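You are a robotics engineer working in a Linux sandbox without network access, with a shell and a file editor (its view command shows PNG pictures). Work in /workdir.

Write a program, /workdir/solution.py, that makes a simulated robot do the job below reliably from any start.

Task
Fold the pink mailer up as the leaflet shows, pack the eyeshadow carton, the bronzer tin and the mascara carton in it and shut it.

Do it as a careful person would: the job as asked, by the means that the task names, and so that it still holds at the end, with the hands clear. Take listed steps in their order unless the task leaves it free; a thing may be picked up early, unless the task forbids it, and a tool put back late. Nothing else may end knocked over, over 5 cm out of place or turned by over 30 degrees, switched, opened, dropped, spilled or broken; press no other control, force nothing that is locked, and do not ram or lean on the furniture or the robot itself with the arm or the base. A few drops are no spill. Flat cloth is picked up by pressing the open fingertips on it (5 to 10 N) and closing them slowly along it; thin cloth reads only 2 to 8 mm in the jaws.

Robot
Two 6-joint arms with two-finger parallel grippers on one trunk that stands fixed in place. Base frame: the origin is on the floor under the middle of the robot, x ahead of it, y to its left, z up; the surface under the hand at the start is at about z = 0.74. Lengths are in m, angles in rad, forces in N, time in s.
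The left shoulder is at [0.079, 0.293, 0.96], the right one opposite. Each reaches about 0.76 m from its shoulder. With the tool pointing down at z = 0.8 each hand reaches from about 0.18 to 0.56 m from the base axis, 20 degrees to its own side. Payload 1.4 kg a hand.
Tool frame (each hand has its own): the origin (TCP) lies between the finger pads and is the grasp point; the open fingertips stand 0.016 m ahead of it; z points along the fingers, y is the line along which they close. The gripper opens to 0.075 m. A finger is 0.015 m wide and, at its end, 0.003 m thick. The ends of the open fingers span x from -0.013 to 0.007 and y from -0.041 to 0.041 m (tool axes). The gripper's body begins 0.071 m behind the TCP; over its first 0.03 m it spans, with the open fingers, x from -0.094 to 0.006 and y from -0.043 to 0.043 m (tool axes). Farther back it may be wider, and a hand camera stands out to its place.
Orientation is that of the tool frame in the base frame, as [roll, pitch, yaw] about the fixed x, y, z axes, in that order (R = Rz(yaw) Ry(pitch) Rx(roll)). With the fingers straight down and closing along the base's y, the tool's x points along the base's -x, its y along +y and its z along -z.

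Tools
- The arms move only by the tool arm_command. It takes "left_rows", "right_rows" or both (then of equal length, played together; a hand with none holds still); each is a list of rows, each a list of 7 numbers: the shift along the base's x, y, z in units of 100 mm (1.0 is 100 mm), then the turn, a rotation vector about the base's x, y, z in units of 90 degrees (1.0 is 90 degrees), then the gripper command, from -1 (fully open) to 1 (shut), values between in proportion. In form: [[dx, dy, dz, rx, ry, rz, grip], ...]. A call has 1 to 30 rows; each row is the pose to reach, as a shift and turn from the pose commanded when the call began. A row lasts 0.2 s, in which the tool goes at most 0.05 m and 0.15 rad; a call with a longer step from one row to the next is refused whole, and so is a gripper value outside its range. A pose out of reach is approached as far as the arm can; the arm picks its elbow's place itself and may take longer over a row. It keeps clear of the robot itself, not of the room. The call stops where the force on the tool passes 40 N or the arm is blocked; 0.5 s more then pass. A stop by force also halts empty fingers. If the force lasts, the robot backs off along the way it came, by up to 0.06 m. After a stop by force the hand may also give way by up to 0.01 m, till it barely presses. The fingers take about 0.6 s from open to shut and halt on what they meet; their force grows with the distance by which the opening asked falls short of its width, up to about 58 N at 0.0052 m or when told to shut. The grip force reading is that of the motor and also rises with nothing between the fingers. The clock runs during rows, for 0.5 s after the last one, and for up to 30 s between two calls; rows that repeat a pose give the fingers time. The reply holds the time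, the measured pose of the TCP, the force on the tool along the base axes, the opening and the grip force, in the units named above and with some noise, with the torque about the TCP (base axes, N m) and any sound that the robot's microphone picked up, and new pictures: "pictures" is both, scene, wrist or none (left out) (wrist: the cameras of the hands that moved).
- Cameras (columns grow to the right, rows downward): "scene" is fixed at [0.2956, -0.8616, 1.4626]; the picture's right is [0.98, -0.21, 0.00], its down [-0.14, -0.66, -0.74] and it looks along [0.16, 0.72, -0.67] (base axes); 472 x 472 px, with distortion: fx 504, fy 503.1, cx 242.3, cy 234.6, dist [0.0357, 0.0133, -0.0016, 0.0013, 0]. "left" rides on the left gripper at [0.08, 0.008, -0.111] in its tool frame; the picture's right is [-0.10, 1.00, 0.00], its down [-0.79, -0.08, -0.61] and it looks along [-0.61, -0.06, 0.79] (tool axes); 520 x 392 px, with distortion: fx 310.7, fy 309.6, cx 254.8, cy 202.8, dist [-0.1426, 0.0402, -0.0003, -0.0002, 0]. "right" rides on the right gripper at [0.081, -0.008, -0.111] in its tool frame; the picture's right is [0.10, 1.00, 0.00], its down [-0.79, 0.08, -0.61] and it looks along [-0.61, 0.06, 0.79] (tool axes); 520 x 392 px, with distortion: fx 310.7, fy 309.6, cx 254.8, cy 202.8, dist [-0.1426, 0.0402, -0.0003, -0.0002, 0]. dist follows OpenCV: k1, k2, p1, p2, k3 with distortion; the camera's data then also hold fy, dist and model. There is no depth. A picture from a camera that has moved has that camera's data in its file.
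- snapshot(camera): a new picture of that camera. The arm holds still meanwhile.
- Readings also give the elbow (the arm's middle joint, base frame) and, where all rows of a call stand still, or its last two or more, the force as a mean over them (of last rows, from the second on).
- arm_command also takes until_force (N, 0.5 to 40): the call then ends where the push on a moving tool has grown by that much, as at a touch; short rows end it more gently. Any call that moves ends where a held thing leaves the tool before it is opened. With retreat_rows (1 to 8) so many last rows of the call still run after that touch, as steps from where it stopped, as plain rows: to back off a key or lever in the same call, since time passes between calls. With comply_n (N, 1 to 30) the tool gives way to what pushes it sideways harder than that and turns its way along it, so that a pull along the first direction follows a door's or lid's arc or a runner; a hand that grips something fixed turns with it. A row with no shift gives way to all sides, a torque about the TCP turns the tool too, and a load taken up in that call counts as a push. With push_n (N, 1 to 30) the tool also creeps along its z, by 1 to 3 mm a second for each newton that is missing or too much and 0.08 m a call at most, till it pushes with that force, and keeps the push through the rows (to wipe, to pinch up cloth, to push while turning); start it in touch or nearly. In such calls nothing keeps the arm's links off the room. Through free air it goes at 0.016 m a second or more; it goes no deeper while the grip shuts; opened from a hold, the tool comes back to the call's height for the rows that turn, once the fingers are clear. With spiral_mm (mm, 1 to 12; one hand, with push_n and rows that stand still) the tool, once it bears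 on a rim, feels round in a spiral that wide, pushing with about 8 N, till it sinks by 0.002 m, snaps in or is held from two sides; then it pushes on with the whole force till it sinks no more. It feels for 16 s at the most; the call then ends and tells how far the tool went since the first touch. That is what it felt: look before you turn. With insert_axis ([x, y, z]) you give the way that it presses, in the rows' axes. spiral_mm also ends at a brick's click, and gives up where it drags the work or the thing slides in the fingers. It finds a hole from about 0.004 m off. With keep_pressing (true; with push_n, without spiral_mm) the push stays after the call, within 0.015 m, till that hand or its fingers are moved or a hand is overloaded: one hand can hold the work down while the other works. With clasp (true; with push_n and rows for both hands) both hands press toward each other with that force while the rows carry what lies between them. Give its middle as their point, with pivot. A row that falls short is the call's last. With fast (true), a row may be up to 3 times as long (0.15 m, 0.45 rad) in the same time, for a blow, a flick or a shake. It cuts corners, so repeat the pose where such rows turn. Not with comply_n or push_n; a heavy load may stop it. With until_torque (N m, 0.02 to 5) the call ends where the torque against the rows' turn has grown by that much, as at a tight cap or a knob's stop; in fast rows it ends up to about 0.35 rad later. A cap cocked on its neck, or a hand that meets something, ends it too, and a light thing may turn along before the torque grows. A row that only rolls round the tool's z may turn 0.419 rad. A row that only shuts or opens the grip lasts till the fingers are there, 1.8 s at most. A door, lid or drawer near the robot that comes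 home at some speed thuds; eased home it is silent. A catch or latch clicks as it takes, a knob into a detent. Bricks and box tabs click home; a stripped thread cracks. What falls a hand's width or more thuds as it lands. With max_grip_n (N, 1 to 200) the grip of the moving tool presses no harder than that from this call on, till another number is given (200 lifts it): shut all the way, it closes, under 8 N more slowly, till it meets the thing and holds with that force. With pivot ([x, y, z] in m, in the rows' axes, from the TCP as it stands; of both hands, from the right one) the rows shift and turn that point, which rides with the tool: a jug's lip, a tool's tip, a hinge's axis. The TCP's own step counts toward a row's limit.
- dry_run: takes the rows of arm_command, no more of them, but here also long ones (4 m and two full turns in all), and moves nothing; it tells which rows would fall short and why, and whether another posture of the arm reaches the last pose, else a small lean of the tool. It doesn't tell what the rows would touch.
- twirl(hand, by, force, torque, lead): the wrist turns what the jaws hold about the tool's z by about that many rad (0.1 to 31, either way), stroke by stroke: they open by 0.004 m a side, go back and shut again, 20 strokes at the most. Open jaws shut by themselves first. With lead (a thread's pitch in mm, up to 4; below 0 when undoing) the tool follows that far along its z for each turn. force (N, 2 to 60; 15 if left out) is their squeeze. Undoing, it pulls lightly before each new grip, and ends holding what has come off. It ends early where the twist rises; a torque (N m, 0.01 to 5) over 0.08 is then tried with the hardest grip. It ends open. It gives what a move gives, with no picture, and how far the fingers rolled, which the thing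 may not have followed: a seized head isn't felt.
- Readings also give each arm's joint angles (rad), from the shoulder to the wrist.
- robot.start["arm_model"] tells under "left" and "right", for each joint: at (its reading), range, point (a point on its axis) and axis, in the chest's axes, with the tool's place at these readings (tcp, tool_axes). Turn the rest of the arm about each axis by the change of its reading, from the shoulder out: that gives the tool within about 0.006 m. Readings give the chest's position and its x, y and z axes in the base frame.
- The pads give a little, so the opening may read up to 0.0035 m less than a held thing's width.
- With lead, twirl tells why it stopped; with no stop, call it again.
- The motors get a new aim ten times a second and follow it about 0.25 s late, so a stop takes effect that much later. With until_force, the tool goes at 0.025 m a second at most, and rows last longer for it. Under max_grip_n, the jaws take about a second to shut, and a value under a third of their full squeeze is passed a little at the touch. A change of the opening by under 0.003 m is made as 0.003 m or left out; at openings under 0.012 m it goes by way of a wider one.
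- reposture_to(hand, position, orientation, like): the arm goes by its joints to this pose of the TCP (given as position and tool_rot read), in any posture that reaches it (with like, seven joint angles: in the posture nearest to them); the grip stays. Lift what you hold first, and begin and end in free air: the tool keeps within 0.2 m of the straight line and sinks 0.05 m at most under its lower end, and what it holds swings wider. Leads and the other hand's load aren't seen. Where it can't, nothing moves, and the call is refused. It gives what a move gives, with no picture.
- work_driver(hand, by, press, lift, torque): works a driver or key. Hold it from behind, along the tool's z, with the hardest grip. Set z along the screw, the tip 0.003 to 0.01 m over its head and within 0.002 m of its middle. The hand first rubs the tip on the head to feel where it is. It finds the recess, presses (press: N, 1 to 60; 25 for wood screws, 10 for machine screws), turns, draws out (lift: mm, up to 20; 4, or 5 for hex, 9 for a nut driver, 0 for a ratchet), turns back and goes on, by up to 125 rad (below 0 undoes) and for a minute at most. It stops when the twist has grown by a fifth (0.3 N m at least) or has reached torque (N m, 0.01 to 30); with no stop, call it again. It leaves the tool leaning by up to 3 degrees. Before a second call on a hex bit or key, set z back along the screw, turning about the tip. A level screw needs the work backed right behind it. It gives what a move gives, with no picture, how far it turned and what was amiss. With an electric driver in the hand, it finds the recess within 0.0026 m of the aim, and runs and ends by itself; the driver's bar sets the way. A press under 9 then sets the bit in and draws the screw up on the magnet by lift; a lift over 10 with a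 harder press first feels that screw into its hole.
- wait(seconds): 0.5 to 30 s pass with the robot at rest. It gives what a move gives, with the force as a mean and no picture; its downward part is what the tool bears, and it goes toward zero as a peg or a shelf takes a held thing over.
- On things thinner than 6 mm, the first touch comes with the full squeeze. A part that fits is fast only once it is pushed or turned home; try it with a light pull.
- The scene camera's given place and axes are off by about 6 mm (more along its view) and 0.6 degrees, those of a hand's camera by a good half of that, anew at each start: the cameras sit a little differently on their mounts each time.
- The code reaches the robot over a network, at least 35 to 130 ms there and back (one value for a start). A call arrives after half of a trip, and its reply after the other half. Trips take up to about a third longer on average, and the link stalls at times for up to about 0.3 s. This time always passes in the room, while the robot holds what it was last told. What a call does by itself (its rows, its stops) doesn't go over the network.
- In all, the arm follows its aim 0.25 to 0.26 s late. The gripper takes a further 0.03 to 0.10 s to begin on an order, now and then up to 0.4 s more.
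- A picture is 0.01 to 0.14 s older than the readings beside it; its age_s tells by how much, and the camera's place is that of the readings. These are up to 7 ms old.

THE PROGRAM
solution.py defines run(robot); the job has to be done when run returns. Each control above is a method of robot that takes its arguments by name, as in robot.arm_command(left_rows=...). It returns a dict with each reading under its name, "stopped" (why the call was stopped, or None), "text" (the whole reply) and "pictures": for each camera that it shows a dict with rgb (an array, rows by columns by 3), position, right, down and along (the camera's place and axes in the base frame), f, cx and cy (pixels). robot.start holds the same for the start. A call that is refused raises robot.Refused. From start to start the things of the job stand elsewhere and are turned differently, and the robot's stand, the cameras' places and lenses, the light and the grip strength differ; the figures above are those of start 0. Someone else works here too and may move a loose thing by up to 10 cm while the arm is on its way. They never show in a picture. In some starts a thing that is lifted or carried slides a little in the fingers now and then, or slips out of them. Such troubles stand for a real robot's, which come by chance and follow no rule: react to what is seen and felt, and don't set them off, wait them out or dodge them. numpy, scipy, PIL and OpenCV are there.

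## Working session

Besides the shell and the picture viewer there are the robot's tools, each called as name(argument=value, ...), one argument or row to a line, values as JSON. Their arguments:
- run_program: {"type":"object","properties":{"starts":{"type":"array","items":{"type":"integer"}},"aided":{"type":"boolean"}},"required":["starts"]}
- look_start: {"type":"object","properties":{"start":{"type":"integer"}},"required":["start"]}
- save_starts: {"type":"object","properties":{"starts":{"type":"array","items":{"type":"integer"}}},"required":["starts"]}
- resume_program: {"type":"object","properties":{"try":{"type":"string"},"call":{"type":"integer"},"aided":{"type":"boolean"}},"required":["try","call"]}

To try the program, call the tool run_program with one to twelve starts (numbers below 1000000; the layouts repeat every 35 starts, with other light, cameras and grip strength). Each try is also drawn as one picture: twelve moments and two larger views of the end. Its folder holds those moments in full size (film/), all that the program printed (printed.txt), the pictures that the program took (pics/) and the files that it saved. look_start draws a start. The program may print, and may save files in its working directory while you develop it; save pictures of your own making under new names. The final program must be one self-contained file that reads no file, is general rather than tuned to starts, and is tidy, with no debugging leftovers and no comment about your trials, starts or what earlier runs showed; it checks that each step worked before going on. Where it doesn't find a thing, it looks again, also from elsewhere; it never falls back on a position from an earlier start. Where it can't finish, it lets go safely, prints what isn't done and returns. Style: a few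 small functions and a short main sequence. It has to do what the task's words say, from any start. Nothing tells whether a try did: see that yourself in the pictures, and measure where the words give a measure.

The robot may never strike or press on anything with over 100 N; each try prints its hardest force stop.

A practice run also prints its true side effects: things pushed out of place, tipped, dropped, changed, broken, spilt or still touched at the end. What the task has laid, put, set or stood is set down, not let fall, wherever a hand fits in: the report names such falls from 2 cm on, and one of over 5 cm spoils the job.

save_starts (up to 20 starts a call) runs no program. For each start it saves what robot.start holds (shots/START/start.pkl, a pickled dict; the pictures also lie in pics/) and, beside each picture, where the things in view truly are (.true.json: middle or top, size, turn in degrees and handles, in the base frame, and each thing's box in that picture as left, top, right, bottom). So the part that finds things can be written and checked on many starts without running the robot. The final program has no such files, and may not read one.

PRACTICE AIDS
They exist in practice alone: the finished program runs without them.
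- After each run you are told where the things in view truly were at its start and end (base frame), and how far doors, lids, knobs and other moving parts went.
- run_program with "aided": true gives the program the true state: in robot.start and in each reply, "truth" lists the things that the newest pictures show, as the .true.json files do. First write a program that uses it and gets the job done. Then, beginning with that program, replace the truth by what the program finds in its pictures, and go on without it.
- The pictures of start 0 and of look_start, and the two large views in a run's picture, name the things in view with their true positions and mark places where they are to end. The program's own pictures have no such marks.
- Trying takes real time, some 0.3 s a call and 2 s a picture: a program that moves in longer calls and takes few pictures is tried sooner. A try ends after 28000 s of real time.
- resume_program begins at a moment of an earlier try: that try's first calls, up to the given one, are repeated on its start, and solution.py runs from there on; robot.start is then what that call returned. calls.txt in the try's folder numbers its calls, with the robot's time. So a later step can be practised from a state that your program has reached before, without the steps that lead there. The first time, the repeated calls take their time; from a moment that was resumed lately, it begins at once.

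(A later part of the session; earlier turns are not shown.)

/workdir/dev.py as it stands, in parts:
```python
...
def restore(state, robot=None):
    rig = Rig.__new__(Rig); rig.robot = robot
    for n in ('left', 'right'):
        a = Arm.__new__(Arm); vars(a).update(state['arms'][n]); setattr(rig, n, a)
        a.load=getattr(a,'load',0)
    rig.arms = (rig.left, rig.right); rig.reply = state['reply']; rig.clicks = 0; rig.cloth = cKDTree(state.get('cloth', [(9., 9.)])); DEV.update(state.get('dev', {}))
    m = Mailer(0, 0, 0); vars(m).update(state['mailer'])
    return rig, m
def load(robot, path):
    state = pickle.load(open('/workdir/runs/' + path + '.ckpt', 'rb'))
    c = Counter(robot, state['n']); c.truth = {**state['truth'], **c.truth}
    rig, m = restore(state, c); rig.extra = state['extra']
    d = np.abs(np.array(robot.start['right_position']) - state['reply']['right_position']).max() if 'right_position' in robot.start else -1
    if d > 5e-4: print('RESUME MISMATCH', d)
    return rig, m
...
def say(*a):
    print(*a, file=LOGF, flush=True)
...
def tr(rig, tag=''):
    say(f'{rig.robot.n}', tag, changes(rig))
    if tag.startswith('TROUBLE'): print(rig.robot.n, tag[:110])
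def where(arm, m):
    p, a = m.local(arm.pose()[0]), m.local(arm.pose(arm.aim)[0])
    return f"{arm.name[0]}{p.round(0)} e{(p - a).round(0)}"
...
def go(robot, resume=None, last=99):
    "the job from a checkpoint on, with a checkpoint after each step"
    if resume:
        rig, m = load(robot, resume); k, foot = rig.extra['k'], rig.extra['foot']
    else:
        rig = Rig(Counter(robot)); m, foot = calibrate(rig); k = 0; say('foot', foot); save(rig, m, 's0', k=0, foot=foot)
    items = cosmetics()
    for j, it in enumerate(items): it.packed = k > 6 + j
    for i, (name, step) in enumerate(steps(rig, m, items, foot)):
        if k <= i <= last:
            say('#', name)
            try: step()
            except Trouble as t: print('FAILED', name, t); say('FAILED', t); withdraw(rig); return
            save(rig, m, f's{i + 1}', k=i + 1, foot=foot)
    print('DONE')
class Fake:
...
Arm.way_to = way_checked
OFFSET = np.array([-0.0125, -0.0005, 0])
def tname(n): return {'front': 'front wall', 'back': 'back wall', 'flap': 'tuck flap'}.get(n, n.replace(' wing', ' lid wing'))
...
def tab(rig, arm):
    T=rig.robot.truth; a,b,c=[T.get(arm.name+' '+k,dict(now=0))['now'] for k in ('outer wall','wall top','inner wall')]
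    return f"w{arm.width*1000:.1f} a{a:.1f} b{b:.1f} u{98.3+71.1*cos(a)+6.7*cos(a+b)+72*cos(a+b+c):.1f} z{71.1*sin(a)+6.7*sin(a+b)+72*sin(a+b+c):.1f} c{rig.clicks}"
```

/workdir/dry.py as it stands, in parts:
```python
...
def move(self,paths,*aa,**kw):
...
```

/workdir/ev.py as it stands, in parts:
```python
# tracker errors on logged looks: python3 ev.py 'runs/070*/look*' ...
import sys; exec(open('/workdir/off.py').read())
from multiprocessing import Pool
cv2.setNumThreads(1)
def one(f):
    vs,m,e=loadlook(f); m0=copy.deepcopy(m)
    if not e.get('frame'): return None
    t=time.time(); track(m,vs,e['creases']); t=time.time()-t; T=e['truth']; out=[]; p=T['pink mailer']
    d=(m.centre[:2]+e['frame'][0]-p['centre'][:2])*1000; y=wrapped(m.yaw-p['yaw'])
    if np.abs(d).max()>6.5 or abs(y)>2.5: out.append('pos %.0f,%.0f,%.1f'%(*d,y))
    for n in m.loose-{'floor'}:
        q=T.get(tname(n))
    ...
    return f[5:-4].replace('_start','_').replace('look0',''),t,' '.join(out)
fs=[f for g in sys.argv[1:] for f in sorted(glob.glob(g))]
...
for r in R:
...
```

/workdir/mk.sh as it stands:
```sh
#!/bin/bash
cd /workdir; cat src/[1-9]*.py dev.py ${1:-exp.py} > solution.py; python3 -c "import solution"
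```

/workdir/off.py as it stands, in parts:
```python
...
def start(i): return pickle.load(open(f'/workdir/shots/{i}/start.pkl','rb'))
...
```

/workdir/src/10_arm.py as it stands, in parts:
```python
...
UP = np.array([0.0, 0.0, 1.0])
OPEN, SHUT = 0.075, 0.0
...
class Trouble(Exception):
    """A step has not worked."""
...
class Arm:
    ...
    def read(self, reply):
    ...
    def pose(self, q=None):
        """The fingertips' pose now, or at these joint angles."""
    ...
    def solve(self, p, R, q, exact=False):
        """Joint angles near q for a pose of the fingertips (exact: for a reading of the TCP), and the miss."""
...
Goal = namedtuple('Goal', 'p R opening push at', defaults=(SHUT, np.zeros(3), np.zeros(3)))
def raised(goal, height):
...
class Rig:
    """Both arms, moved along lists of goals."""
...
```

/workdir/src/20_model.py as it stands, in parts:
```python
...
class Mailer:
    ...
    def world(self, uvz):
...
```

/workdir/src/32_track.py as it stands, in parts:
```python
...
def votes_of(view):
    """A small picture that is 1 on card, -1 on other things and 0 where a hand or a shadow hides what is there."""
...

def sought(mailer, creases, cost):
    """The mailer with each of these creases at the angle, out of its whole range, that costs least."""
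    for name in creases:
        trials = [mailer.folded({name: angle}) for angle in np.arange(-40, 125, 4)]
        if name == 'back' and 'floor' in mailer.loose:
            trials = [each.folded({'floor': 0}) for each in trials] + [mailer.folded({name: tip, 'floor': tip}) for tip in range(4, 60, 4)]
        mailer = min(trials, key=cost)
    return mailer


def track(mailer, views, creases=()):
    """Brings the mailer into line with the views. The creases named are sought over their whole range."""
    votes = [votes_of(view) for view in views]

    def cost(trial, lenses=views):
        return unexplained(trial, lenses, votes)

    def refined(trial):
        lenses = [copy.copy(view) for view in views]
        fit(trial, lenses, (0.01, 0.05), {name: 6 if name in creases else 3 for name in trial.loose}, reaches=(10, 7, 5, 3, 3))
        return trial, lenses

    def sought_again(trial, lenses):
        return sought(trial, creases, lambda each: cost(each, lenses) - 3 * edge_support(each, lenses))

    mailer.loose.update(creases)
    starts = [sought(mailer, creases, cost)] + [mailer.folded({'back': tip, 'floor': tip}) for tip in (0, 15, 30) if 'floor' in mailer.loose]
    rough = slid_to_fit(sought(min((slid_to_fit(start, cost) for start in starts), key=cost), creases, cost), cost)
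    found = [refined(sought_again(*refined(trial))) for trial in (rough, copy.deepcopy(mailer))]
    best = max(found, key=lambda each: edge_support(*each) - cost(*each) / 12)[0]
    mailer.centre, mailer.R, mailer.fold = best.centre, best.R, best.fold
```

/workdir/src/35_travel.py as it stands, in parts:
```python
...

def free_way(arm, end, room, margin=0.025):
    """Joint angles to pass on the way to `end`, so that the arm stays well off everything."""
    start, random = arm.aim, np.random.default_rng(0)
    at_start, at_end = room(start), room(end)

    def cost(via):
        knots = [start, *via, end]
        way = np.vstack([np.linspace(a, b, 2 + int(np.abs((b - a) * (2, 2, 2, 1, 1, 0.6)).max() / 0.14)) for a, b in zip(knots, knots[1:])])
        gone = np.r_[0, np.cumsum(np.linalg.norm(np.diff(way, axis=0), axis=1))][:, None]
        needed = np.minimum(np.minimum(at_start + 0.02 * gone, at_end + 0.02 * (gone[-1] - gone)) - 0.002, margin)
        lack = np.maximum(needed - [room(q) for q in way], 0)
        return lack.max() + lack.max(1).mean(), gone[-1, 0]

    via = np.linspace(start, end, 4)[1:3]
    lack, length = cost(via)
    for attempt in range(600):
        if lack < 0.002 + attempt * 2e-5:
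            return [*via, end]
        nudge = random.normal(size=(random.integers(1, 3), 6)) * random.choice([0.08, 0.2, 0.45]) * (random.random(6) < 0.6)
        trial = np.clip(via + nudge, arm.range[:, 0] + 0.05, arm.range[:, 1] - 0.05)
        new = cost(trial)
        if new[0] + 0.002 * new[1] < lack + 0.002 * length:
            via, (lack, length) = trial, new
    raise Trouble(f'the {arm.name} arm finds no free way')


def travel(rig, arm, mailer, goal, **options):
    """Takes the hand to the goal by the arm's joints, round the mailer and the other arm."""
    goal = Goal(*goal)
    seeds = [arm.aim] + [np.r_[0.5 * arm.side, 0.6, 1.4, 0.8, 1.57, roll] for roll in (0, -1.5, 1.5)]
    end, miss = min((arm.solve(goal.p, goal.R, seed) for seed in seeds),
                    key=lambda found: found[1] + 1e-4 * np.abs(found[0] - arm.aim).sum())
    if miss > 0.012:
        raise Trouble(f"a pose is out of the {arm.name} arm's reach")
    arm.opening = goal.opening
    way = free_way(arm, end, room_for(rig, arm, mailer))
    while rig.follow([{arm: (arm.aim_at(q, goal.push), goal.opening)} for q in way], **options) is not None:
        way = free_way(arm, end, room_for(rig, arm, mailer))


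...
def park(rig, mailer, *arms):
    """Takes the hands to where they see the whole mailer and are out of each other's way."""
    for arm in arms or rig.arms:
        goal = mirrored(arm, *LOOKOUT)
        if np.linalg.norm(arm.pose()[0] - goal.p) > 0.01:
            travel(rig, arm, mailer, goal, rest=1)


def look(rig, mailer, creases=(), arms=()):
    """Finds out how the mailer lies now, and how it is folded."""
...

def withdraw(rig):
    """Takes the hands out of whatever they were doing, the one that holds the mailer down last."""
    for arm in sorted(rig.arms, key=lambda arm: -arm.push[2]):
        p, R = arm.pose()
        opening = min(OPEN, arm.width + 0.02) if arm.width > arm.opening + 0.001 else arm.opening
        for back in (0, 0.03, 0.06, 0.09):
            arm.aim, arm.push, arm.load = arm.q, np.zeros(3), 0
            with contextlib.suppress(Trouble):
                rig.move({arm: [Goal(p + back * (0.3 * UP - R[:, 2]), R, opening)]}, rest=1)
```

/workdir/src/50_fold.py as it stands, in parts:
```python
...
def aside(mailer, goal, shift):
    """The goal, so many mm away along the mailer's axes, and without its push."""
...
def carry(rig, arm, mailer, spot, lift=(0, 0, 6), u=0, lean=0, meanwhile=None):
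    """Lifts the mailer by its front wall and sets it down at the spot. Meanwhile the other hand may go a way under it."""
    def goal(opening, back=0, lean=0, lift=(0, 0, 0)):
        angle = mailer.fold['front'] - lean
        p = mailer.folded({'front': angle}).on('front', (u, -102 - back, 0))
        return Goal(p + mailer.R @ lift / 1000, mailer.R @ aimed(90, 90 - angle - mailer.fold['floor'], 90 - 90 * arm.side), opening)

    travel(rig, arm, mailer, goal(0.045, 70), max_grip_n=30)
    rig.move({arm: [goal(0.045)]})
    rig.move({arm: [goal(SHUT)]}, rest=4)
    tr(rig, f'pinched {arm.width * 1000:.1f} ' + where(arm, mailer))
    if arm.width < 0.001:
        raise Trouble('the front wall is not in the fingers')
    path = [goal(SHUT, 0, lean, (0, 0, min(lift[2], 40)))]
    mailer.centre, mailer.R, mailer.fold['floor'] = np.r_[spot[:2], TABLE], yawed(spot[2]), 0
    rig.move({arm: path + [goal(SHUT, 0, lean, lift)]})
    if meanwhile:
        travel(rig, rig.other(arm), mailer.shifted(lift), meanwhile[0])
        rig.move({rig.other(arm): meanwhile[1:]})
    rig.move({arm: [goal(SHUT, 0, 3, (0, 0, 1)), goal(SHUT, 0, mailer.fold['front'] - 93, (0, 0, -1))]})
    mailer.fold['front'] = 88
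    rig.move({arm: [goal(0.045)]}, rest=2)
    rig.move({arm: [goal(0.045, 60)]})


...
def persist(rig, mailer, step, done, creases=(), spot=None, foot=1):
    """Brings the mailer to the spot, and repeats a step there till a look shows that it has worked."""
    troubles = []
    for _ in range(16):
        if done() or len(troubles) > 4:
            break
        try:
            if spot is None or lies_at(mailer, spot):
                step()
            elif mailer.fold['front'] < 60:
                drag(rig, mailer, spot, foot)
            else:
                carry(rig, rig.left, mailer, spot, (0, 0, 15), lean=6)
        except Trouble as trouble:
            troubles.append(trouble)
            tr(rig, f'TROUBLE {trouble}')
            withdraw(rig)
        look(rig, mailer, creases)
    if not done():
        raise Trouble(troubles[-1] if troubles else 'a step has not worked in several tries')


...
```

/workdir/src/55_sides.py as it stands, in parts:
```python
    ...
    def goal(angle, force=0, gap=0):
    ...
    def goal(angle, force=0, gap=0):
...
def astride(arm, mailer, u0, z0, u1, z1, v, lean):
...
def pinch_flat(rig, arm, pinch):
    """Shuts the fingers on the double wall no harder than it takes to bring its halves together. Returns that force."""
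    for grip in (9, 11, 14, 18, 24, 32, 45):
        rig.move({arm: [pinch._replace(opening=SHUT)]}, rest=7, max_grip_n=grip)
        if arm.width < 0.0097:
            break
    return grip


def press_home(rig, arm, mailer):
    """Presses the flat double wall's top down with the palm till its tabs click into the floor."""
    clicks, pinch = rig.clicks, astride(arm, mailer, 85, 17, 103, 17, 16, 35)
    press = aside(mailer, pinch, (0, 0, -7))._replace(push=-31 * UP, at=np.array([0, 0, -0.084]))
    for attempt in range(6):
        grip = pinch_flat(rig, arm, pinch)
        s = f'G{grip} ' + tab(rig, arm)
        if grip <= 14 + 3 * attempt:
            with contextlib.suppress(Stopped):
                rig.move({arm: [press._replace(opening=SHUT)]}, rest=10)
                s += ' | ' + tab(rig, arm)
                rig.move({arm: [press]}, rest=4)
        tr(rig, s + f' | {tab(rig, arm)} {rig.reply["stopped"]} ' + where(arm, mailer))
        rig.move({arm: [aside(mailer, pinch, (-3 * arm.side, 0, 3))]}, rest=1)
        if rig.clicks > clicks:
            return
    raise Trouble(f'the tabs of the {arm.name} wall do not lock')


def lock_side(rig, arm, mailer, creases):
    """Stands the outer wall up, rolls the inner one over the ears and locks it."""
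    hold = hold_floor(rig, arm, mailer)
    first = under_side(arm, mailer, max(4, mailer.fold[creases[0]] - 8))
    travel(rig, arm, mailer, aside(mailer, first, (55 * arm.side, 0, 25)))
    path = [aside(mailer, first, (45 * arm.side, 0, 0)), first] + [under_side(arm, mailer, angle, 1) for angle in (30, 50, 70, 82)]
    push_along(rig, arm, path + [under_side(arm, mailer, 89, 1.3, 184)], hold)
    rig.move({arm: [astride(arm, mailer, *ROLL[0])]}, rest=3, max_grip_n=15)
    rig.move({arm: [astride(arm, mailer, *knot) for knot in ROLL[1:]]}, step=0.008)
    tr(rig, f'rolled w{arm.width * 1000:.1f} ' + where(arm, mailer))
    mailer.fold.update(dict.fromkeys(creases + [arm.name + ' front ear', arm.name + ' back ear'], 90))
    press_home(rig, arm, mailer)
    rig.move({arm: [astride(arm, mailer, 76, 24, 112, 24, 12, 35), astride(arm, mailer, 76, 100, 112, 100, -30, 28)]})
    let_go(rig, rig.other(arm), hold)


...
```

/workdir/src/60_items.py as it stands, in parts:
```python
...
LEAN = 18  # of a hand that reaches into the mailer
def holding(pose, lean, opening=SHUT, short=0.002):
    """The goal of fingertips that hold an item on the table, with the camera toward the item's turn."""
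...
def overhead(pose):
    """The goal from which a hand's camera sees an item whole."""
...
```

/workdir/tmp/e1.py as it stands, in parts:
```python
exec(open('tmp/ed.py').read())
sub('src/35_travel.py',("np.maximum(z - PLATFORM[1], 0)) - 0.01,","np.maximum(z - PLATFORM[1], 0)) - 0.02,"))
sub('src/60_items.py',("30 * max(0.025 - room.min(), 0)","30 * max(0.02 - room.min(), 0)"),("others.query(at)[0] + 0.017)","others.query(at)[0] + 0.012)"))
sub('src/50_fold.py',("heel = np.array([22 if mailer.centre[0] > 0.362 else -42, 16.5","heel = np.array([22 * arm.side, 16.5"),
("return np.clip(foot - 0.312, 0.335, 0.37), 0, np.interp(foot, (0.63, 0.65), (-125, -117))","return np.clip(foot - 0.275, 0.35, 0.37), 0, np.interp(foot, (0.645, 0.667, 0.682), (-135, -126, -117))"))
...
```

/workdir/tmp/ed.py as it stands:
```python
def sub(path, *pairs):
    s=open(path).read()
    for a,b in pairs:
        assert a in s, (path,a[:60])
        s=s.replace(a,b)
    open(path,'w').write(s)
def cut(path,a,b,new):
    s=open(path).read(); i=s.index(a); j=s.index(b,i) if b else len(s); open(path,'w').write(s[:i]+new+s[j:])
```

```bash
cd /workdir; python3 - <<'E'
exec(open('tmp/ed.py').read())
sub('src/32_track.py',("""def sought(mailer, creases, cost):
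    \"\"\"The mailer with each of these creases at the angle, out of its whole range, that costs least.\"\"\"
    for name in creases:""","""def sought(mailer, expected, cost):
    \"\"\"The mailer with each crease that is expected at some angle at the one, out of its whole range, that costs least.\"\"\"
    for name in expected:"""),
("mailer = min(trials, key=cost)","mailer = min(trials, key=lambda each: cost(each) + 0.1 * abs(each.fold[name] - expected[name]))"),
("    votes = [votes_of(view) for view in views]\n","    votes, expected = [votes_of(view) for view in views], {name: mailer.fold[name] for name in creases}\n"),
("sought(trial, creases, lambda","sought(trial, expected, lambda"),("sought(mailer, creases, cost)]","sought(mailer, expected, cost)]"),("key=cost), creases, cost)","key=cost), expected, cost)"))
E
cat > tmp/t6.py <<'E'
import sys; exec(open('/workdir/off.py').read()); os.chdir('/workdir/tmp')
for run in ('070_start0','070_start15'):
    state=pickle.load(open(f'/workdir/runs/{run}/s7.ckpt','rb')); rig,m=restore(state); rig.robot=Fake(rig); arm=rig.left
    print(arm.range.round(2).tolist())
    over = overhead((*m.world((32, -16, 0))[:2], m.yaw + 90 - 90 * arm.side))
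    g=holding((*m.world((32,-9,0))[:2],m.yaw+180),LEAN)
    travel(rig,arm,m,raised(g,.1)); rig.move({arm:[over]}); print(arm.aim.round(2))
    f0=rig.play
    def play(rows,**o):
        q=arm.q
        for i,(p,R,w) in enumerate(rows[arm]):
            q,e=arm.solve(p,R,q,True)
            if i%2: print(i+1,q.round(2),p.round(3))
        return f0(rows,**o)
    rig.play=play; park(rig,m,arm)
E
python3 tmp/t6.py; grep -n -B3 -A3 "^330" runs/070_start15/log.txt | cut -c1-330
```

```text
[[-2.58, 3.02], [-1.54, 2.06], [0.03, 3.05], [-1.54, 1.54], [0.03, 3.11], [-2.06, 2.06]]
[ 0.83  0.79  1.04  1.34  1.62 -0.8 ]
2 [ 0.85  0.58  1.08  1.32  1.65 -0.78] [0.37  0.011 0.98 ]
4 [ 0.87  0.36  1.13  1.29  1.66 -0.78] [0.358 0.02  1.057]
6 [ 0.88  0.13  1.17  1.27  1.68 -0.77] [0.336 0.041 1.127]
8 [ 0.89 -0.09  1.22  1.24  1.69 -0.76] [0.307 0.072 1.19 ]
10 [ 0.91 -0.31  1.27  1.22  1.71 -0.75] [0.273 0.112 1.242]
12 [ 0.92 -0.54  1.32  1.19  1.72 -0.74] [0.235 0.16  1.281]
14 [ 0.93 -0.76  1.37  1.17  1.73 -0.74] [0.195 0.213 1.308]
16 [ 0.95 -0.98  1.41  1.14  1.75 -0.73] [0.155 0.269 1.32 ]
18 [ 0.97 -1.21  1.46  1.12  1.77 -0.72] [0.117 0.326 1.319]
20 [ 0.92 -1.23  1.51  1.09  1.75 -0.69] [0.116 0.321 1.313]
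22 [ 0.81 -1.05  1.56  1.06  1.7  -0.63] [0.16  0.264 1.299]
24 [ 0.7  -0.87  1.61  1.02  1.66 -0.57] [0.211 0.222 1.268]
26 [ 0.59 -0.69  1.67  0.99  1.61 -0.51] [0.263 0.197 1.223]
28 [ 0.48 -0.51  1.72  0.96  1.56 -0.45] [0.311 0.189 1.167]
30 [ 0.37 -0.34  1.77  0.93  1.51 -0.39] [0.35  0.195 1.103]
2 [ 0.26 -0.16  1.82  0.9   1.46 -0.33] [0.374 0.213 1.034]
4 [ 0.12 -0.1   1.91  0.92  1.37 -0.44] [0.361 0.248 0.984]
6 [-0.03 -0.15  2.05  0.99  1.25 -0.72] [0.318 0.284 0.955]
8 [-0.11 -0.18  2.12  1.03  1.19 -0.87] [0.296 0.296 0.943]
[[-2.58, 3.02], [-1.54, 2.06], [0.03, 3.05], [-1.54, 1.54], [0.03, 3.11], [-2.06, 2.06]]
[ 0.84  0.78  1.06  1.35  1.57 -0.79]
2 [ 0.86  0.56  1.1   1.33  1.59 -0.78] [0.358 0.007 0.983]
4 [ 0.87  0.32  1.15  1.3   1.61 -0.77] [0.345 0.018 1.062]
6 [ 0.89  0.08  1.2   1.27  1.62 -0.76] [0.322 0.041 1.134]
8 [ 0.9  -0.15  1.25  1.24  1.64 -0.76] [0.291 0.075 1.198]
10 [ 0.92 -0.39  1.3   1.22  1.66 -0.75] [0.255 0.119 1.249]
12 [ 0.93 -0.62  1.35  1.19  1.67 -0.74] [0.214 0.171 1.287]
14 [ 0.94 -0.86  1.4   1.16  1.69 -0.73] [0.173 0.228 1.31 ]
16 [ 0.96 -1.09  1.45  1.13  1.71 -0.72] [0.132 0.287 1.318]
18 [ 0.97 -1.33  1.5   1.11  1.72 -0.71] [0.094 0.346 1.311]
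20 [ 0.86 -1.15  1.55  1.08  1.67 -0.65] [0.132 0.284 1.304]
22 [ 0.75 -0.97  1.6   1.05  1.63 -0.59] [0.179 0.234 1.28 ]
24 [ 0.64 -0.79  1.65  1.02  1.58 -0.53] [0.231 0.201 1.242]
26 [ 0.53 -0.61  1.7   0.99  1.53 -0.47] [0.281 0.185 1.191]
28 [ 0.42 -0.44  1.76  0.96  1.48 -0.42] [0.324 0.184 1.131]
30 [ 0.31 -0.26  1.81  0.93  1.43 -0.36] [0.355 0.197 1.065]
2 [ 0.2  -0.08  1.86  0.9   1.38 -0.3 ] [0.371 0.218 0.998]
4 [ 0.04 -0.13  2.    0.98  1.26 -0.58] [0.331 0.261 0.968]
6 [-0.12 -0.19  2.14  1.06  1.14 -0.87] [0.288 0.288 0.944]
50-318 == 376,-1,-90 err -1,-0,0.3 RFE:89/74 LFE:84/76 | BW=92
51-# the outer side walls
52-321 pinched 10.6 l[ 24. -55.  43.] e[-1. -1. -4.] 
53:330 TROUBLE left hand out of reach, approached as far as the arm can: row 21 (row 21: the arm can't take that pose from this posture; short by 0.02 m and 0.087 rad) @403,21,1,-90,0 BW=84 RIW=2 ROW=3 RWT=2
54-339 == 413,20,-90 err 2,1,0.2 RFE:88/74 LFE:85/76 LBE:100/95 | ROW=0
55-342 pinched 2.5 l[ 26. -54.  46.] e[ 1. -0. -0.] @405,22,1,-90,0
56-350 == 417,20,-90 err 1,-1,0.5 ROW:-2/3 RFE:88/74 RBE:89/93 LFE:85/76 | @408,23,1,-91,0 ROW=3
```

```bash
cd /workdir; python3 - <<'E'
exec(open('tmp/ed.py').read())
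cut('src/35_travel.py','    via = np.linspace(start, end, 4)[1:3]','def travel(','''    via = straight = np.linspace(start, end, 4)[1:3]
    low, high = np.maximum(straight - DETOUR, arm.range[:, 0] + 0.08), np.minimum(straight + DETOUR, arm.range[:, 1] - 0.08)
    low[:, 1] = np.maximum(low[:, 1], -0.5)  # the upper arm stays off the trunk
    lack, length = cost(via)
    for attempt in range(600):
        if lack < 0.002 + attempt * 2e-5:
            break
        nudge = random.normal(size=(random.integers(1, 3), 6)) * random.choice([0.08, 0.2, 0.45]) * (random.random(6) < 0.6)
        trial = np.clip(via + nudge, low, high)
        new = cost(trial)
        if new[0] + 0.002 * new[1] < lack + 0.002 * length:
            via, (lack, length) = trial, new
    else:
        raise Trouble(f'the {arm.name} arm finds no free way')
    for joint in np.tile(np.eye(6), (2, 1)) if attempt else ():
        shorter = via + 0.5 * joint * (straight - via)
        via = shorter if cost(shorter)[0] < max(lack, 0.002) else via
    return [*via, end]


''')
sub('src/35_travel.py',("def free_way(","DETOUR = np.array([0.7, 0.6, 0.7, 0.9, 0.9, 1.2])  # how far each joint may stray from the straight way\n\n\ndef free_way("))
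cut('src/55_sides.py','def press_home(','def lock_side(','''def press_home(rig, arm, mailer):
    """Presses the flat double wall down till its tabs click into the floor, and seats it with the palm of the open hand."""
    clicks, pinch = rig.clicks, astride(arm, mailer, 85, 17, 103, 17, 16, 35)
    press = aside(mailer, pinch, (0, 0, -7))._replace(push=-31 * UP, at=np.array([0, 0, -0.084]))
    for attempt in range(6):
        grip = pinch_flat(rig, arm, pinch)
        s = f'G{grip} ' + tab(rig, arm)
        if grip <= 14 + 3 * attempt and rig.clicks == clicks:
            with contextlib.suppress(Stopped):
                rig.move({arm: [press._replace(opening=SHUT)]}, rest=10)
            s += ' | ' + tab(rig, arm)
            rig.move({arm: [press._replace(opening=SHUT, push=np.zeros(3))]}, rest=1)
        rig.move({arm: [aside(mailer, pinch, (-3 * arm.side, 0, 3))]}, rest=2)
        if rig.clicks > clicks:
            with contextlib.suppress(Stopped):
                rig.move({arm: [pinch, press]}, rest=4)
            tr(rig, s + f' | seated {tab(rig, arm)} ' + where(arm, mailer))
            rig.move({arm: [pinch]})
            return
        tr(rig, s + f' | {tab(rig, arm)} ' + where(arm, mailer))
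    raise Trouble(f'the tabs of the {arm.name} wall do not lock')


''')
sub('dev.py',("OFFSET = np.array","""_play = Rig.play
def play_logged(self, rows, **o):
    fault = _play(self, rows, **o)
    if fault: say(self.robot.n, 'FAULT', fault[:230], [a.sent.round(2).tolist() for a in rows])
    return fault
Rig.play = play_logged
OFFSET = np.array"""))
sub('src/50_fold.py',("""        look(rig, mailer, creases)
    if not done():""","""        look(rig, mailer, creases)
    if not done():"""))
sub('src/35_travel.py',("""        if np.linalg.norm(arm.pose()[0] - goal.p) > 0.01:
            travel(rig, arm, mailer, goal, rest=1)
""","""        for attempt in range(3):
            if np.linalg.norm(arm.pose()[0] - goal.p) > 0.01:
                try:
                    travel(rig, arm, mailer, goal, rest=1)
                    break
                except Trouble:
                    if attempt == 2:
                        raise
                    back_off(rig, arm)
"""))
cut('src/35_travel.py','def withdraw(',None,'''def back_off(rig, arm):
    """Loosens the hand's hold and draws it back along its fingers."""
    p, R = arm.pose()
    opening = min(OPEN, arm.width + 0.02) if arm.width > arm.opening + 0.001 else arm.opening
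    for back in (0, 0.03, 0.06, 0.09):
        arm.aim, arm.push, arm.load = arm.q, np.zeros(3), 0
        with contextlib.suppress(Trouble):
            rig.move({arm: [Goal(p + back * (0.3 * UP - R[:, 2]), R, opening)]}, rest=1)


def withdraw(rig):
    """Takes the hands out of whatever they were doing, the one that holds the mailer down last."""
    for arm in sorted(rig.arms, key=lambda arm: -arm.push[2]):
        back_off(rig, arm)
''')
E
python3 tmp/t6.py | cut -c1-70 | awk 'NR%2'; ./mk.sh; cat src/40_calib.py
```

```text
[[-2.58, 3.02], [-1.54, 2.06], [0.03, 3.05], [-1.54, 1.54], [0.03, 3.1
2 [ 0.76  0.59  1.15  1.35  1.56 -0.68] [0.366 0.046 0.956]
6 [ 0.6   0.16  1.4   1.35  1.43 -0.47] [0.325 0.114 1.04 ]
10 [ 0.28  0.33  1.54  1.26  1.49 -0.59] [0.373 0.221 0.95 ]
14 [ 0.    0.31  1.77  1.15  1.45 -0.73] [0.351 0.308 0.906]
18 [-0.11 -0.18  2.12  1.02  1.19 -0.87] [0.299 0.296 0.943]
[ 0.84  0.78  1.06  1.35  1.57 -0.79]
4 [ 0.68  0.3   1.41  1.29  1.37 -0.64] [0.324 0.076 0.993]
8 [ 0.28  0.29  1.54  1.24  1.43 -0.7 ] [0.381 0.212 0.964]
12 [-0.12  0.28  1.66  1.18  1.49 -0.76] [0.372 0.354 0.937]
16 [-0.11 -0.19  2.14  1.05  1.14 -0.87] [0.291 0.286 0.944]


# ------------------------------------------------------------------------------ learning the arms' errors

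FINGER_ENDS = np.array([[0.006, -0.04, 0.016], [0.006, 0.04, 0.016]]) - TIP
SURVEY = [LOOKOUT, ((0.38, -0.10, 0.96), 0, 0, 202), ((0.40, -0.12, 0.90), 90, 6, 253),
          ((0.40, -0.14, 0.85), 90, 39, 270), ((0.36, -0.16, 0.84), 79, 52, 176), ((0.36, 0.00, 0.87), 0, 0, 145),
          ((0.44, 0.02, 0.85), 22, 28, 177), ((0.48, -0.06, 0.87), 72, 18, 298), ((0.34, -0.06, 0.86), 90, 22, 288),
          ((0.46, -0.08, 0.84), 66, 51, 272), ((0.32, -0.18, 0.87), 0, 0, 231), LOOKOUT]


def fingertip_pixels(arm, view, error):
    lens = copy.copy(view)
    lens.C, lens.R = arm.lens(error)
    return lens.project(FINGER_ENDS)


def sighting(arm, view, mailer):
    """The camera's pose as the flat blank shows it, or None where the blank's outline isn't found."""
    (edges,), spread = fit(mailer, [view], camera=(0.015, 0.06), reaches=(40, 30, 20, 12, 8, 5, 3, 3, 3))
    if agreeing(edges).sum() < max(50, 0.45 * len(edges['panel'])):
        return None
    spread = spread[-6:, -6:] + np.diag(np.repeat([0.0005, 0.002], 3) ** 2)
    tips = [find_fingertip(view, guess) for guess in fingertip_pixels(arm, view, arm.error)]
    return dict(arm=arm, view=view, place=mailer.local(view.pivot), axes=mailer.R.T @ view.R,
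                weight=np.linalg.cholesky(np.linalg.inv(spread)).T, tips=tips)


def learn_errors(rig, mailer, sightings):
    """Finds the arms' errors and the blank's pose that best explain the sightings. Returns each one's misfit."""
    def unpack(x):
        return Mailer(x[0], x[1], np.degrees(x[2])), dict(zip(rig.arms, x[3:].reshape(2, -1)))

    def misfits(x):
        blank, errors = unpack(x)
        for s in sightings:
            C, R = s['arm'].camera(s['view'].joints, errors[s['arm']])
            yield s['weight'] @ np.r_[blank.world(s['place']) - (C - 0.08 * R[:, 2]), turn_of(blank.R @ s['axes'] @ R.T)]

    def residuals(x):
        errors = unpack(x)[1]
        fingers = [(fingertip_pixels(arm, view, errors[arm])[k] - pixel) / 0.5 for arm, view, k, pixel in tips]
        return np.concatenate([*misfits(x), *fingers, *(error / Arm.ERROR_SIZE for error in errors.values())])

    tips = []
    for arm in rig.arms:
        for k in range(2):
            seen = [s for s in sightings if s['arm'] is arm and s['tips'][k] is not None]
            if seen:
                tips.append((arm, seen[0]['view'], k, np.median([s['tips'][k] for s in seen], 0)))
    x = np.r_[mailer.centre[:2], np.radians(mailer.yaw), rig.left.error, rig.right.error]
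    x = least_squares(residuals, x, loss='soft_l1', f_scale=2, x_scale=0.01, ftol=1e-4, max_nfev=30).x
    blank, errors = unpack(x)
    mailer.centre, mailer.R = blank.centre, blank.R
    rig.left.error, rig.right.error = errors.values()
    return np.array([np.linalg.norm(m) for m in misfits(x)])


def survey(rig, mailer):
    """Looks at the flat blank from many sides and learns the arms' errors. Returns the sightings that agree."""
    sightings = []
    for arm in rig.arms:
        for pose in SURVEY:
            with contextlib.suppress(Trouble):
                travel(rig, arm, mailer, mirrored(arm, *pose), rest=1)
            found = sighting(arm, rig.view(arm), mailer)
            sightings += [found] if found else []
            if found and sum(s['arm'] is arm for s in sightings) <= 4:
                learn_errors(rig, mailer, sightings)
    misfit = learn_errors(rig, mailer, sightings) if sightings else []
    tr(rig, f'misfit {np.round(misfit).astype(int)}')
    return [s for s, each in zip(sightings, misfit) if each < 7]


def calibrate(rig):
    """Finds the blank, and learns from views of it how each arm's readings err. Also returns how far off the leaflet is."""
    for _ in range(3):
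        park(rig, Mailer(0.4, 0, -90))
        scene = View(rig.robot.snapshot(camera='scene')['pictures']['scene'])
        mailer = find_blank([rig.view(rig.left), rig.view(rig.right), scene, scene])
        sightings = survey(rig, mailer) if mailer else []
        if all(sum(s['arm'] is arm for s in sightings) >= 7 for arm in rig.arms):
            log_survey(rig, mailer, sightings)
            return mailer, find_leaflet([s['view'] for s in sightings])
    raise Trouble('the flat mailer is not found')
```

```bash
cd /workdir; python3 - <<'E'
exec(open('tmp/ed.py').read())
sub('src/50_fold.py',("rig.move({arm: [goal(SHUT)]}, rest=4)","rig.move({arm: [goal(SHUT)]}, rest=6)"))
sub('dev.py',("""    if resume:
        rig, m = load""","""    if not resume and robot.start['time'] > 0:
        import glob
        for f in sorted(glob.glob('/workdir/runs/0[6-9]*/s*.ckpt') + glob.glob('/workdir/runs/[1-9]*/s*.ckpt'), reverse=True):
            r = pickle.load(open(f, 'rb'))['reply']
            if abs(r['time'] - robot.start['time']) < 3 and np.abs(np.subtract(r['right_position'] + r['left_position'], robot.start['right_position'] + robot.start['left_position'])).max() < 3e-4: resume = f[14:-5]; break
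        print('from', resume, robot.start['time'])
        assert resume
    if resume:
        rig, m = load"""))
E
./mk.sh; python3 -c "
import pickle; r=pickle.load(open('runs/070_start0/s5.ckpt','rb'))['reply']; print(r['time'],type(r['right_position']))"; sed -n 284,286p runs/070_start0/calls.txt
```

```text
723.5 <class 'list'>
284 723.6 s snapshot
285 723.6 s snapshot
286 728.4 s arm_command
```

resume_program(
  try="070_start0",
  call=285,
  aided=true,
)

```text
start 0: the program ran to its end; ended at 1203 s after 202 calls; force stops 0; side effects: none; picture: runs/071_start0/film.png
truly, at the start (base frame, m): pink mailer middle [0.478, -0.037, 0.741], turned -151.0 degrees; eyeshadow carton middle [0.379, 0.263, 0.748], turned 55.0 degrees; pink mailer inside top [0.479, -0.041, 0.743], turned -151.0 degrees; bronzer tin middle [0.537, 0.27, 0.748], turned 6.0 degrees; mascara carton middle [0.432, -0.478, 0.749], turned 160.0 degrees; pink mailer right inner wall middle [0.294, -0.141, 0.741], turned to -0.0 degrees (shut 90.0, open 0.0); pink mailer right wall top middle [0.327, -0.122, 0.741], turned to -0.0 degrees (shut 90.0, open 0.0); pink mailer right outer wall middle [0.361, -0.103, 0.741], turned to -0.0 degrees (shut 90.0, open 0.0); pink mailer front wall middle [0.432, 0.043, 0.741], turned to 0.0 degrees (shut 90.0, open 0.0); pink mailer right back ear middle [0.418, -0.175, 0.741], turned to 0.0 degrees (shut 90.0, open 0.0); pink mailer right front ear middle [0.328, -0.017, 0.741], turned to -0.0 degrees (shut 90.0, open 0.0); pink mailer left front ear middle [0.538, 0.101, 0.741], turned to -0.0 degrees (shut 90.0, open 0.0); pink mailer right lid wing middle [0.468, -0.252, 0.741], turned to 0.0 degrees (shut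 90.0, open 0.0); pink mailer back wall middle [0.523, -0.117, 0.741], turned to -0.0 degrees (shut 90.0, open 0.0); pink mailer left outer wall middle [0.594, 0.029, 0.741], turned to -0.0 degrees (shut 90.0, open 0.0); pink mailer lid middle [0.567, -0.196, 0.741], turned to -0.0 degrees (shut 90.0, open 0.0)
truly, at the end (base frame, m): pink mailer left wall top middle [0.374, 0.103, 0.813], turned to 88.9 degrees (shut 90.0, open 0.0); pink mailer right wall top middle [0.387, -0.087, 0.813], turned to 90.2 degrees (shut 90.0, open 0.0); pink mailer left outer wall middle [0.374, 0.107, 0.777], turned to 89.6 degrees (shut 90.0, open 0.0); pink mailer right outer wall middle [0.387, -0.09, 0.777], turned to 89.6 degrees (shut 90.0, open 0.0); pink mailer left inner wall middle [0.374, 0.1, 0.778], turned to 90.6 degrees (shut 90.0, open 0.0); pink mailer right inner wall middle [0.387, -0.083, 0.778], turned to 89.2 degrees (shut 90.0, open 0.0); pink mailer right lid wing middle [0.388, -0.078, 0.784], turned to 90.6 degrees (shut 90.0, open 0.0); pink mailer lid middle [0.381, 0.008, 0.81], turned to 91.4 degrees (shut 90.0, open 0.0); pink mailer front wall middle [0.324, 0.004, 0.777], turned to 89.4 degrees (shut 90.0, open 0.0); red t-shirt middle [0.653, 0.514, 0.784], its own corners (two of the hem, then the upper outer ends) [[0.66, 0.42, 0.743], [0.634, 0.524, 0.742], [0.781, 0.433, 0.752], [0.593, 0.445, 0.741]], the middle of its top edge [0.684, 0.624, 0.745], 12% lying open
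truly, parts that move: pink mailer right inner wall turns from 90 (shut) to 0 (open) degrees: -0 at the start, -0.1 to 110.2 on the way, 89.2 at the end; pink mailer right wall top turns from 90 (shut) to 0 (open) degrees: -0 at the start, -0.1 to 99.2 on the way, 90.2 at the end; pink mailer right outer wall turns from 90 (shut) to 0 (open) degrees: -0 at the start, -0.1 to 90.4 on the way, 89.6 at the end; pink mailer front wall turns from 90 (shut) to 0 (open) degrees: 0 at the start, 0 to 153.2 on the way, 89.4 at the end; pink mailer right back ear turns from 90 (shut) to 0 (open) degrees: 0 at the start, -31.9 to 154.7 on the way, 89.5 at the end; pink mailer right front ear turns from 90 (shut) to 0 (open) degrees: -0 at the start, -51.6 to 156 on the way, 89.5 at the end; pink mailer left front ear turns from 90 (shut) to 0 (open) degrees: -0 at the start, -51.6 to 157.1 on the way, 89.5 at the end; pink mailer right lid wing turns from 90 (shut) to 0 (open) degrees: 0 at the start, 0 to 153 on the way, 90.6 at the end
from 070_start0/s5 723.6
[s6 call 353 t=893]
[s7 call 387 t=959]
[s8 call 408 t=998]
[s9 call 429 t=1036]
[s10 call 475 t=1160]
[s11 call 487 t=1203]
DONE
```

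```bash
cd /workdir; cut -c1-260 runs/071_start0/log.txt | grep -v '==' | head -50
```

```text
# the inner side walls
288 pinched 2.2 l[ -1. -62.  44.] e[-1. -2. -3.] @420,-4,1,-89,0 BW=79 FW=85 LBE=96 LFE=79 LOW=12 RBE=92 RFE=80 ROW=9 eyes=369,387,8,1,0 bron=537,270,8,6,0 masc=432,-478,9,160,0
302 rolled w33.5 l[-83.  16.  22.] e[ 4. -0.  5.] FW=85 LBE=92 LFE=93 LIW=90 LOW=90 LWT=67
307 G11 w8.4 a90.1 b64.8 u92.0 z1.9 c0 | w8.7 a90.3 b66.1 u92.0 z1.8 c0 | w17.7 a89.7 b62.3 u82.2 z3.0 c0 l[-91.  17.  19.] e[-0.  1. -0.] BW=82 LBE=90 LFE=90 LIW=110 LWT=62
311 G9 w8.4 a90.2 b64.3 u92.0 z2.0 c0 | w8.7 a90.3 b65.9 u92.2 z1.8 c0 | w17.7 a89.7 b62.6 u84.0 z2.8 c0 l[-93.  18.  18.] e[ 0.  1. -2.] 
315 G9 w9.0 a90.3 b64.9 u92.1 z1.9 c0 | w9.0 a90.0 b73.1 u92.1 z1.0 c0 | w18.0 a89.7 b74.4 u90.8 z0.9 c0 l[-96.  15.  17.] e[-2. -2. -3.] LIW=105 LWT=74
320 G9 w9.3 a90.3 b73.8 u92.0 z0.9 c0 | w9.3 a89.6 b87.8 u92.1 z-0.6 c2 | seated w18.3 a90.3 b89.8 u92.0 z-0.9 c2 l[-91.   7.   9.] e[ 3. -9. -1.] BW=87 FW=88 LIW=90 LWT=90
334 rolled w35.3 r[80. 17. 20.] e[-7.  1.  3.] RFE=90 RIW=56 ROW=90 RWT=99
341 G32 w8.7 a90.0 b69.8 u92.0 z1.4 c2 | w18.6 a89.9 b69.3 u90.7 z1.5 c2 r[91. 15. 20.] e[ 0. -0.  0.] RBE=90 RIW=110 RWT=69
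346 G9 w8.7 a89.9 b72.0 u92.1 z1.2 c2 | w9.0 a90.0 b83.3 u92.1 z-0.1 c4 | seated w17.7 a89.6 b90.3 u91.6 z-0.9 c4 r[91.  5.  4.] e[ -3. -11.  -6.] RIW=90 RWT=90
# packing the mascara carton
356 pinched 2.5 l[ -1. -60.  43.] e[-1. -1. -3.] @422,11,2,-89,1
368 items [ 419. -487.  -21.] [371. 375.   1.] [534. 254.  17.] 
375 picked mascara carton w19.5 h2.4 masc=430,-477,32,160,0
380 set mascara carton w19.5 e[-3.  0.  1.] masc=419,10,15,-89,21
384 inside mascara carton 0.71 [ 3 37] masc=420,10,12,-89,0
# packing the eyeshadow carton
389 items [371. 375.   1.] [534. 254.  19.] 
396 picked eyeshadow carton w51.2 h2.1 eyes=367,384,30,1,0
401 set eyeshadow carton w51.2 e[ 3. -2.  6.] lid=-8 eyes=380,-18,12,-89,1
405 inside eyeshadow carton 1.33 [29 -9] @380,13,0,-88,0 lid=-1 eyes=378,-18,11,-89,0 masc=422,10,12,-87,0
# packing the bronzer tin
410 items [534. 255. 110.] 
417 picked bronzer tin w52.1 h3.0 bron=535,272,31,6,0
422 set bronzer tin w51.5 e[ 1. -1.  7.] BW=87 lid=-10 bron=374,57,11,-61,0
426 inside bronzer tin 0.99 [-46.  -9.] BW=89 lid=-1
# the lid's wings and flap
435 left wing l[-49.  39. 121.] e[ 1.  0. -0.] LLW=158 lid=-4
449 right wing r[ 51.  39. 118.] e[ 1.  1. -3.] @379,13,0,-86,0 lid=-4 RLW=153 eyes=379,-18,11,-87,0
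465 flap bent 2.5 r[ 27.  64. 184.] e[2. 0. 5.] @386,12,0,-87,0 BW=85 lid=-11 TF=96 eyes=385,-19,11,-88,0 bron=379,56,11,-61,0 masc=429,10,12,-86,0
# shutting the lid
480 lid down r[-27. -52.  73.] e[ 8.  3. -1.] @380,8,0,-86,0 BW=91 lid=91 TF=88 eyes=381,-23,11,-87,0 bron=374,52,11,-60,0 masc=424,6,12,-85,0
```

```bash
cd /workdir; python3 - <<'E'
exec(open('tmp/ed.py').read())
sub('src/55_sides.py',("for grip in (9, 11, 14, 18, 24, 32, 45):\n        rig.move({arm: [pinch._replace(opening=SHUT)]}, rest=7,","for grip in (7, 9, 11, 14, 18, 24, 32, 45):\n        rig.move({arm: [pinch._replace(opening=SHUT)]}, rest=8,"),("attempt in range(6):\n        grip","attempt in range(8):\n        grip"))
E
./mk.sh
```

```text
(no output)
```

resume_program(
  try="070_start10",
  call=224,
  aided=true,
)

```text
start 10: the program ran to its end; ended at 1283 s after 321 calls; force stops 2, the hardest at 40 N; side effects: none; picture: runs/072_start10/film.png
truly, at the start (base frame, m): pink mailer middle [0.299, -0.03, 0.741], turned -59.0 degrees; eyeshadow carton middle [0.251, 0.263, 0.748], turned -176.0 degrees; pink mailer inside top [0.302, -0.028, 0.743], turned -59.0 degrees; bronzer tin middle [0.416, 0.258, 0.748], turned -20.0 degrees; mascara carton middle [0.306, -0.363, 0.749], turned 117.0 degrees; pink mailer left lid wing middle [0.398, 0.16, 0.741], turned to 0.0 degrees (shut 90.0, open 0.0); pink mailer right outer wall middle [0.367, -0.145, 0.741], turned to -0.0 degrees (shut 90.0, open 0.0); pink mailer right front ear middle [0.282, -0.179, 0.741], turned to -0.0 degrees (shut 90.0, open 0.0); pink mailer left back ear middle [0.315, 0.12, 0.741], turned to 0.0 degrees (shut 90.0, open 0.0); pink mailer right wall top middle [0.386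, -0.179, 0.741], turned to 0.0 degrees (shut 90.0, open 0.0); pink mailer front wall middle [0.22, -0.077, 0.741], turned to 0.0 degrees (shut 90.0, open 0.0); pink mailer right back ear middle [0.438, -0.087, 0.741], turned to 0.0 degrees (shut 90.0, open 0.0); pink mailer right inner wall middle [0.406, -0.212, 0.741], turned to 0.0 degrees (shut 90.0, open 0.0); pink mailer left outer wall middle [0.23, 0.085, 0.741], turned to -0.0 degrees (shut 90.0, open 0.0); pink mailer left wall top middle [0.211, 0.119, 0.741], turned to 0.0 degrees (shut 90.0, open 0.0); pink mailer back wall middle [0.378, 0.017, 0.741], turned to -0.0 degrees (shut 90.0, open 0.0)
truly, at the end (base frame, m): pink mailer left wall top middle [0.348, 0.095, 0.813], turned to 89.5 degrees (shut 90.0, open 0.0); pink mailer right wall top middle [0.369, -0.094, 0.812], turned to 90.5 degrees (shut 90.0, open 0.0); pink mailer left outer wall middle [0.348, 0.099, 0.777], turned to 89.6 degrees (shut 90.0, open 0.0); pink mailer right outer wall middle [0.369, -0.097, 0.777], turned to 89.6 degrees (shut 90.0, open 0.0); pink mailer left inner wall middle [0.349, 0.092, 0.778], turned to 89.9 degrees (shut 90.0, open 0.0); pink mailer left lid wing middle [0.351, 0.086, 0.784], turned to 93.4 degrees (shut 90.0, open 0.0); pink mailer right inner wall middle [0.368, -0.09, 0.777], turned to 88.9 degrees (shut 90.0, open 0.0); pink mailer right lid wing middle [0.369, -0.084, 0.784], turned to 94.3 degrees (shut 90.0, open 0.0); pink mailer lid middle [0.359, 0.001, 0.81], turned to 91.4 degrees (shut 90.0, open 0.0); pink mailer front wall middle [0.302, -0.005, 0.777], turned to 89.3 degrees (shut 90.0, open 0.0); red t-shirt middle [0.502, 0.513, 0.78], its own corners (two of the hem,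 then the upper outer ends) [[0.51, 0.419, 0.742], [0.483, 0.524, 0.742], [0.632, 0.434, 0.752], [0.443, 0.445, 0.741]], the middle of its top edge [0.534, 0.624, 0.744], 12% lying open
truly, parts that move: pink mailer left lid wing turns from 90 (shut) to 0 (open) degrees: 0 at the start, 0 to 157.5 on the way, 93.4 at the end; pink mailer right outer wall turns from 90 (shut) to 0 (open) degrees: -0 at the start, -0 to 90.4 on the way, 89.6 at the end; pink mailer right front ear turns from 90 (shut) to 0 (open) degrees: -0 at the start, -29.2 to 158.2 on the way, 89.5 at the end; pink mailer left back ear turns from 90 (shut) to 0 (open) degrees: 0 at the start, -63.5 to 159.2 on the way, 89.5 at the end; pink mailer right wall top turns from 90 (shut) to 0 (open) degrees: 0 at the start, -0.1 to 99.2 on the way, 90.5 at the end; pink mailer front wall turns from 90 (shut) to 0 (open) degrees: 0 at the start, 0 to 147.5 on the way, 89.3 at the end; pink mailer right back ear turns from 90 (shut) to 0 (open) degrees: 0 at the start, -63.5 to 156.8 on the way, 89.5 at the end; pink mailer right inner wall turns from 90 (shut) to 0 (open) degrees: 0 at the start, 0 to 107.7 on the way, 88.9 at the end
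from 070_start10/s3 498.0
249 TROUBLE stopped in row 7 (right hand): the force on the tool passed its limit at 40 N (the readings are from a
[s4 call 314 t=748]
[s5 call 352 t=831]
[s6 call 411 t=971]
[s7 call 445 t=1042]
[s8 call 466 t=1082]
[s9 call 487 t=1119]
[s10 call 533 t=1242]
[s11 call 545 t=1283]
DONE
```

resume_program(
  try="070_start4",
  call=172,
  aided=true,
)

```text
start 4: the program crashed; ended at 418 s after 0 calls; force stops 0; side effects: none; picture: runs/073_start4/film.png
truly, at the start (base frame, m): pink mailer middle [0.365, 0.172, 0.741], turned -123.0 degrees; eyeshadow carton middle [0.357, 0.506, 0.748], turned 74.0 degrees; pink mailer inside top [0.368, 0.169, 0.743], turned -123.0 degrees; bronzer tin middle [0.507, 0.459, 0.748], turned 153.0 degrees; mascara carton middle [0.415, -0.259, 0.749], turned 117.0 degrees; pink mailer right inner wall middle [0.25, -0.006, 0.741], turned to 0.0 degrees (shut 90.0, open 0.0); pink mailer right wall top middle [0.271, 0.026, 0.741], turned to 0.0 degrees (shut 90.0, open 0.0); pink mailer right outer wall middle [0.292, 0.059, 0.741], turned to -0.0 degrees (shut 90.0, open 0.0); pink mailer right back ear middle [0.376, 0.021, 0.741], turned to 0.0 degrees (shut 90.0, open 0.0); pink mailer left front ear middle [0.353, 0.322, 0.741], turned to -0.0 degrees (shut 90.0, open 0.0); pink mailer right front ear middle [0.223, 0.12, 0.741], turned to -0.0 degrees (shut 90.0, open 0.0); pink mailer front wall middle [0.287, 0.221, 0.741], turned to 0.0 degrees (shut 90.0, open 0.0); pink mailer left outer wall middle [0.437, 0.284, 0.741], turned to -0.0 degrees (shut 90.0, open 0.0); pink mailer left wall top middle [0.458, 0.317, 0.741], turned to 0.0 degrees (shut 90.0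, open 0.0); pink mailer right lid wing middle [0.456, -0.022, 0.741], turned to 0.0 degrees (shut 90.0, open 0.0); pink mailer left inner wall middle [0.479, 0.349, 0.741], turned to 0.0 degrees (shut 90.0, open 0.0)
truly, at the end (base frame, m): pink mailer middle [0.374, 0.007, 0.741], turned -113.0 degrees; eyeshadow carton middle [0.357, 0.506, 0.748], turned 74.0 degrees; pink mailer inside top [0.378, 0.006, 0.743], turned -113.0 degrees; bronzer tin middle [0.507, 0.459, 0.748], turned 153.0 degrees; mascara carton middle [0.417, -0.362, 0.749], turned 180.0 degrees; pink mailer right lid wing middle [0.383, -0.119, 0.867], turned to 0.0 degrees (shut 90.0, open 0.0); pink mailer right inner wall middle [0.293, -0.188, 0.742], turned to -0.0 degrees (shut 90.0, open 0.0); pink mailer left front ear middle [0.351, 0.144, 0.773], turned to -23.2 degrees (shut 90.0, open 0.0); pink mailer right wall top middle [0.307, -0.153, 0.742], turned to 0.0 degrees (shut 90.0, open 0.0); pink mailer right back ear middle [0.386, -0.127, 0.776], turned to -14.0 degrees (shut 90.0, open 0.0); pink mailer right outer wall middle [0.322, -0.117, 0.742], turned to 0.1 degrees (shut 90.0, open 0.0); pink mailer left inner wall middle [0.455, 0.202, 0.742], turned to 0.3 degrees (shut 90.0, open 0.0); pink mailer left lid wing middle [0.47, 0.09, 0.867], turned to 0.0 degrees (shut 90.0, open 0.0); pink mailer left wall top middle [0.44, 0.167, 0.742], turned to -0.1 degrees (shut 90.0, open 0.0); pink mailer right front ear middle [0.26, -0.074, 0.773], turned to -23.2 degrees (shut 90.0, open 0.0); pink mailer left outer wall middle [0.425, 0.131, 0.742], turned to 0.0 degrees (shut 90.0, open 0.0)
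truly, parts that move: pink mailer right inner wall turns from 90 (shut) to 0 (open) degrees: 0 at the start, 0 to 0 on the way, -0 at the end; pink mailer right wall top turns from 90 (shut) to 0 (open) degrees: 0 at the start, 0 to 0 on the way, 0 at the end; pink mailer right outer wall turns from 90 (shut) to 0 (open) degrees: -0 at the start, -0 to 0.3 on the way, 0.1 at the end; pink mailer right back ear turns from 90 (shut) to 0 (open) degrees: 0 at the start, -38.4 to 0.1 on the way, -14 at the end; pink mailer left front ear turns from 90 (shut) to 0 (open) degrees: -0 at the start, -47.9 to -0 on the way, -23.2 at the end; pink mailer right front ear turns from 90 (shut) to 0 (open) degrees: -0 at the start, -47.9 to -0 on the way, -23.2 at the end; pink mailer front wall turns from 90 (shut) to 0 (open) degrees: 0 at the start, 0 to 152.2 on the way, 77.2 at the end; pink mailer left outer wall turns from 90 (shut) to 0 (open) degrees: -0 at the start, -0.3 to 0.2 on the way, 0 at the end
from None 417.5
Traceback (most recent call last):
  File "solution.py", line 1967, in run
    def run(robot): go(robot)
                    ~~^^^^^^^
  File "solution.py", line 1912, in go
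    assert resume
           ^^^^^^
AssertionError
```

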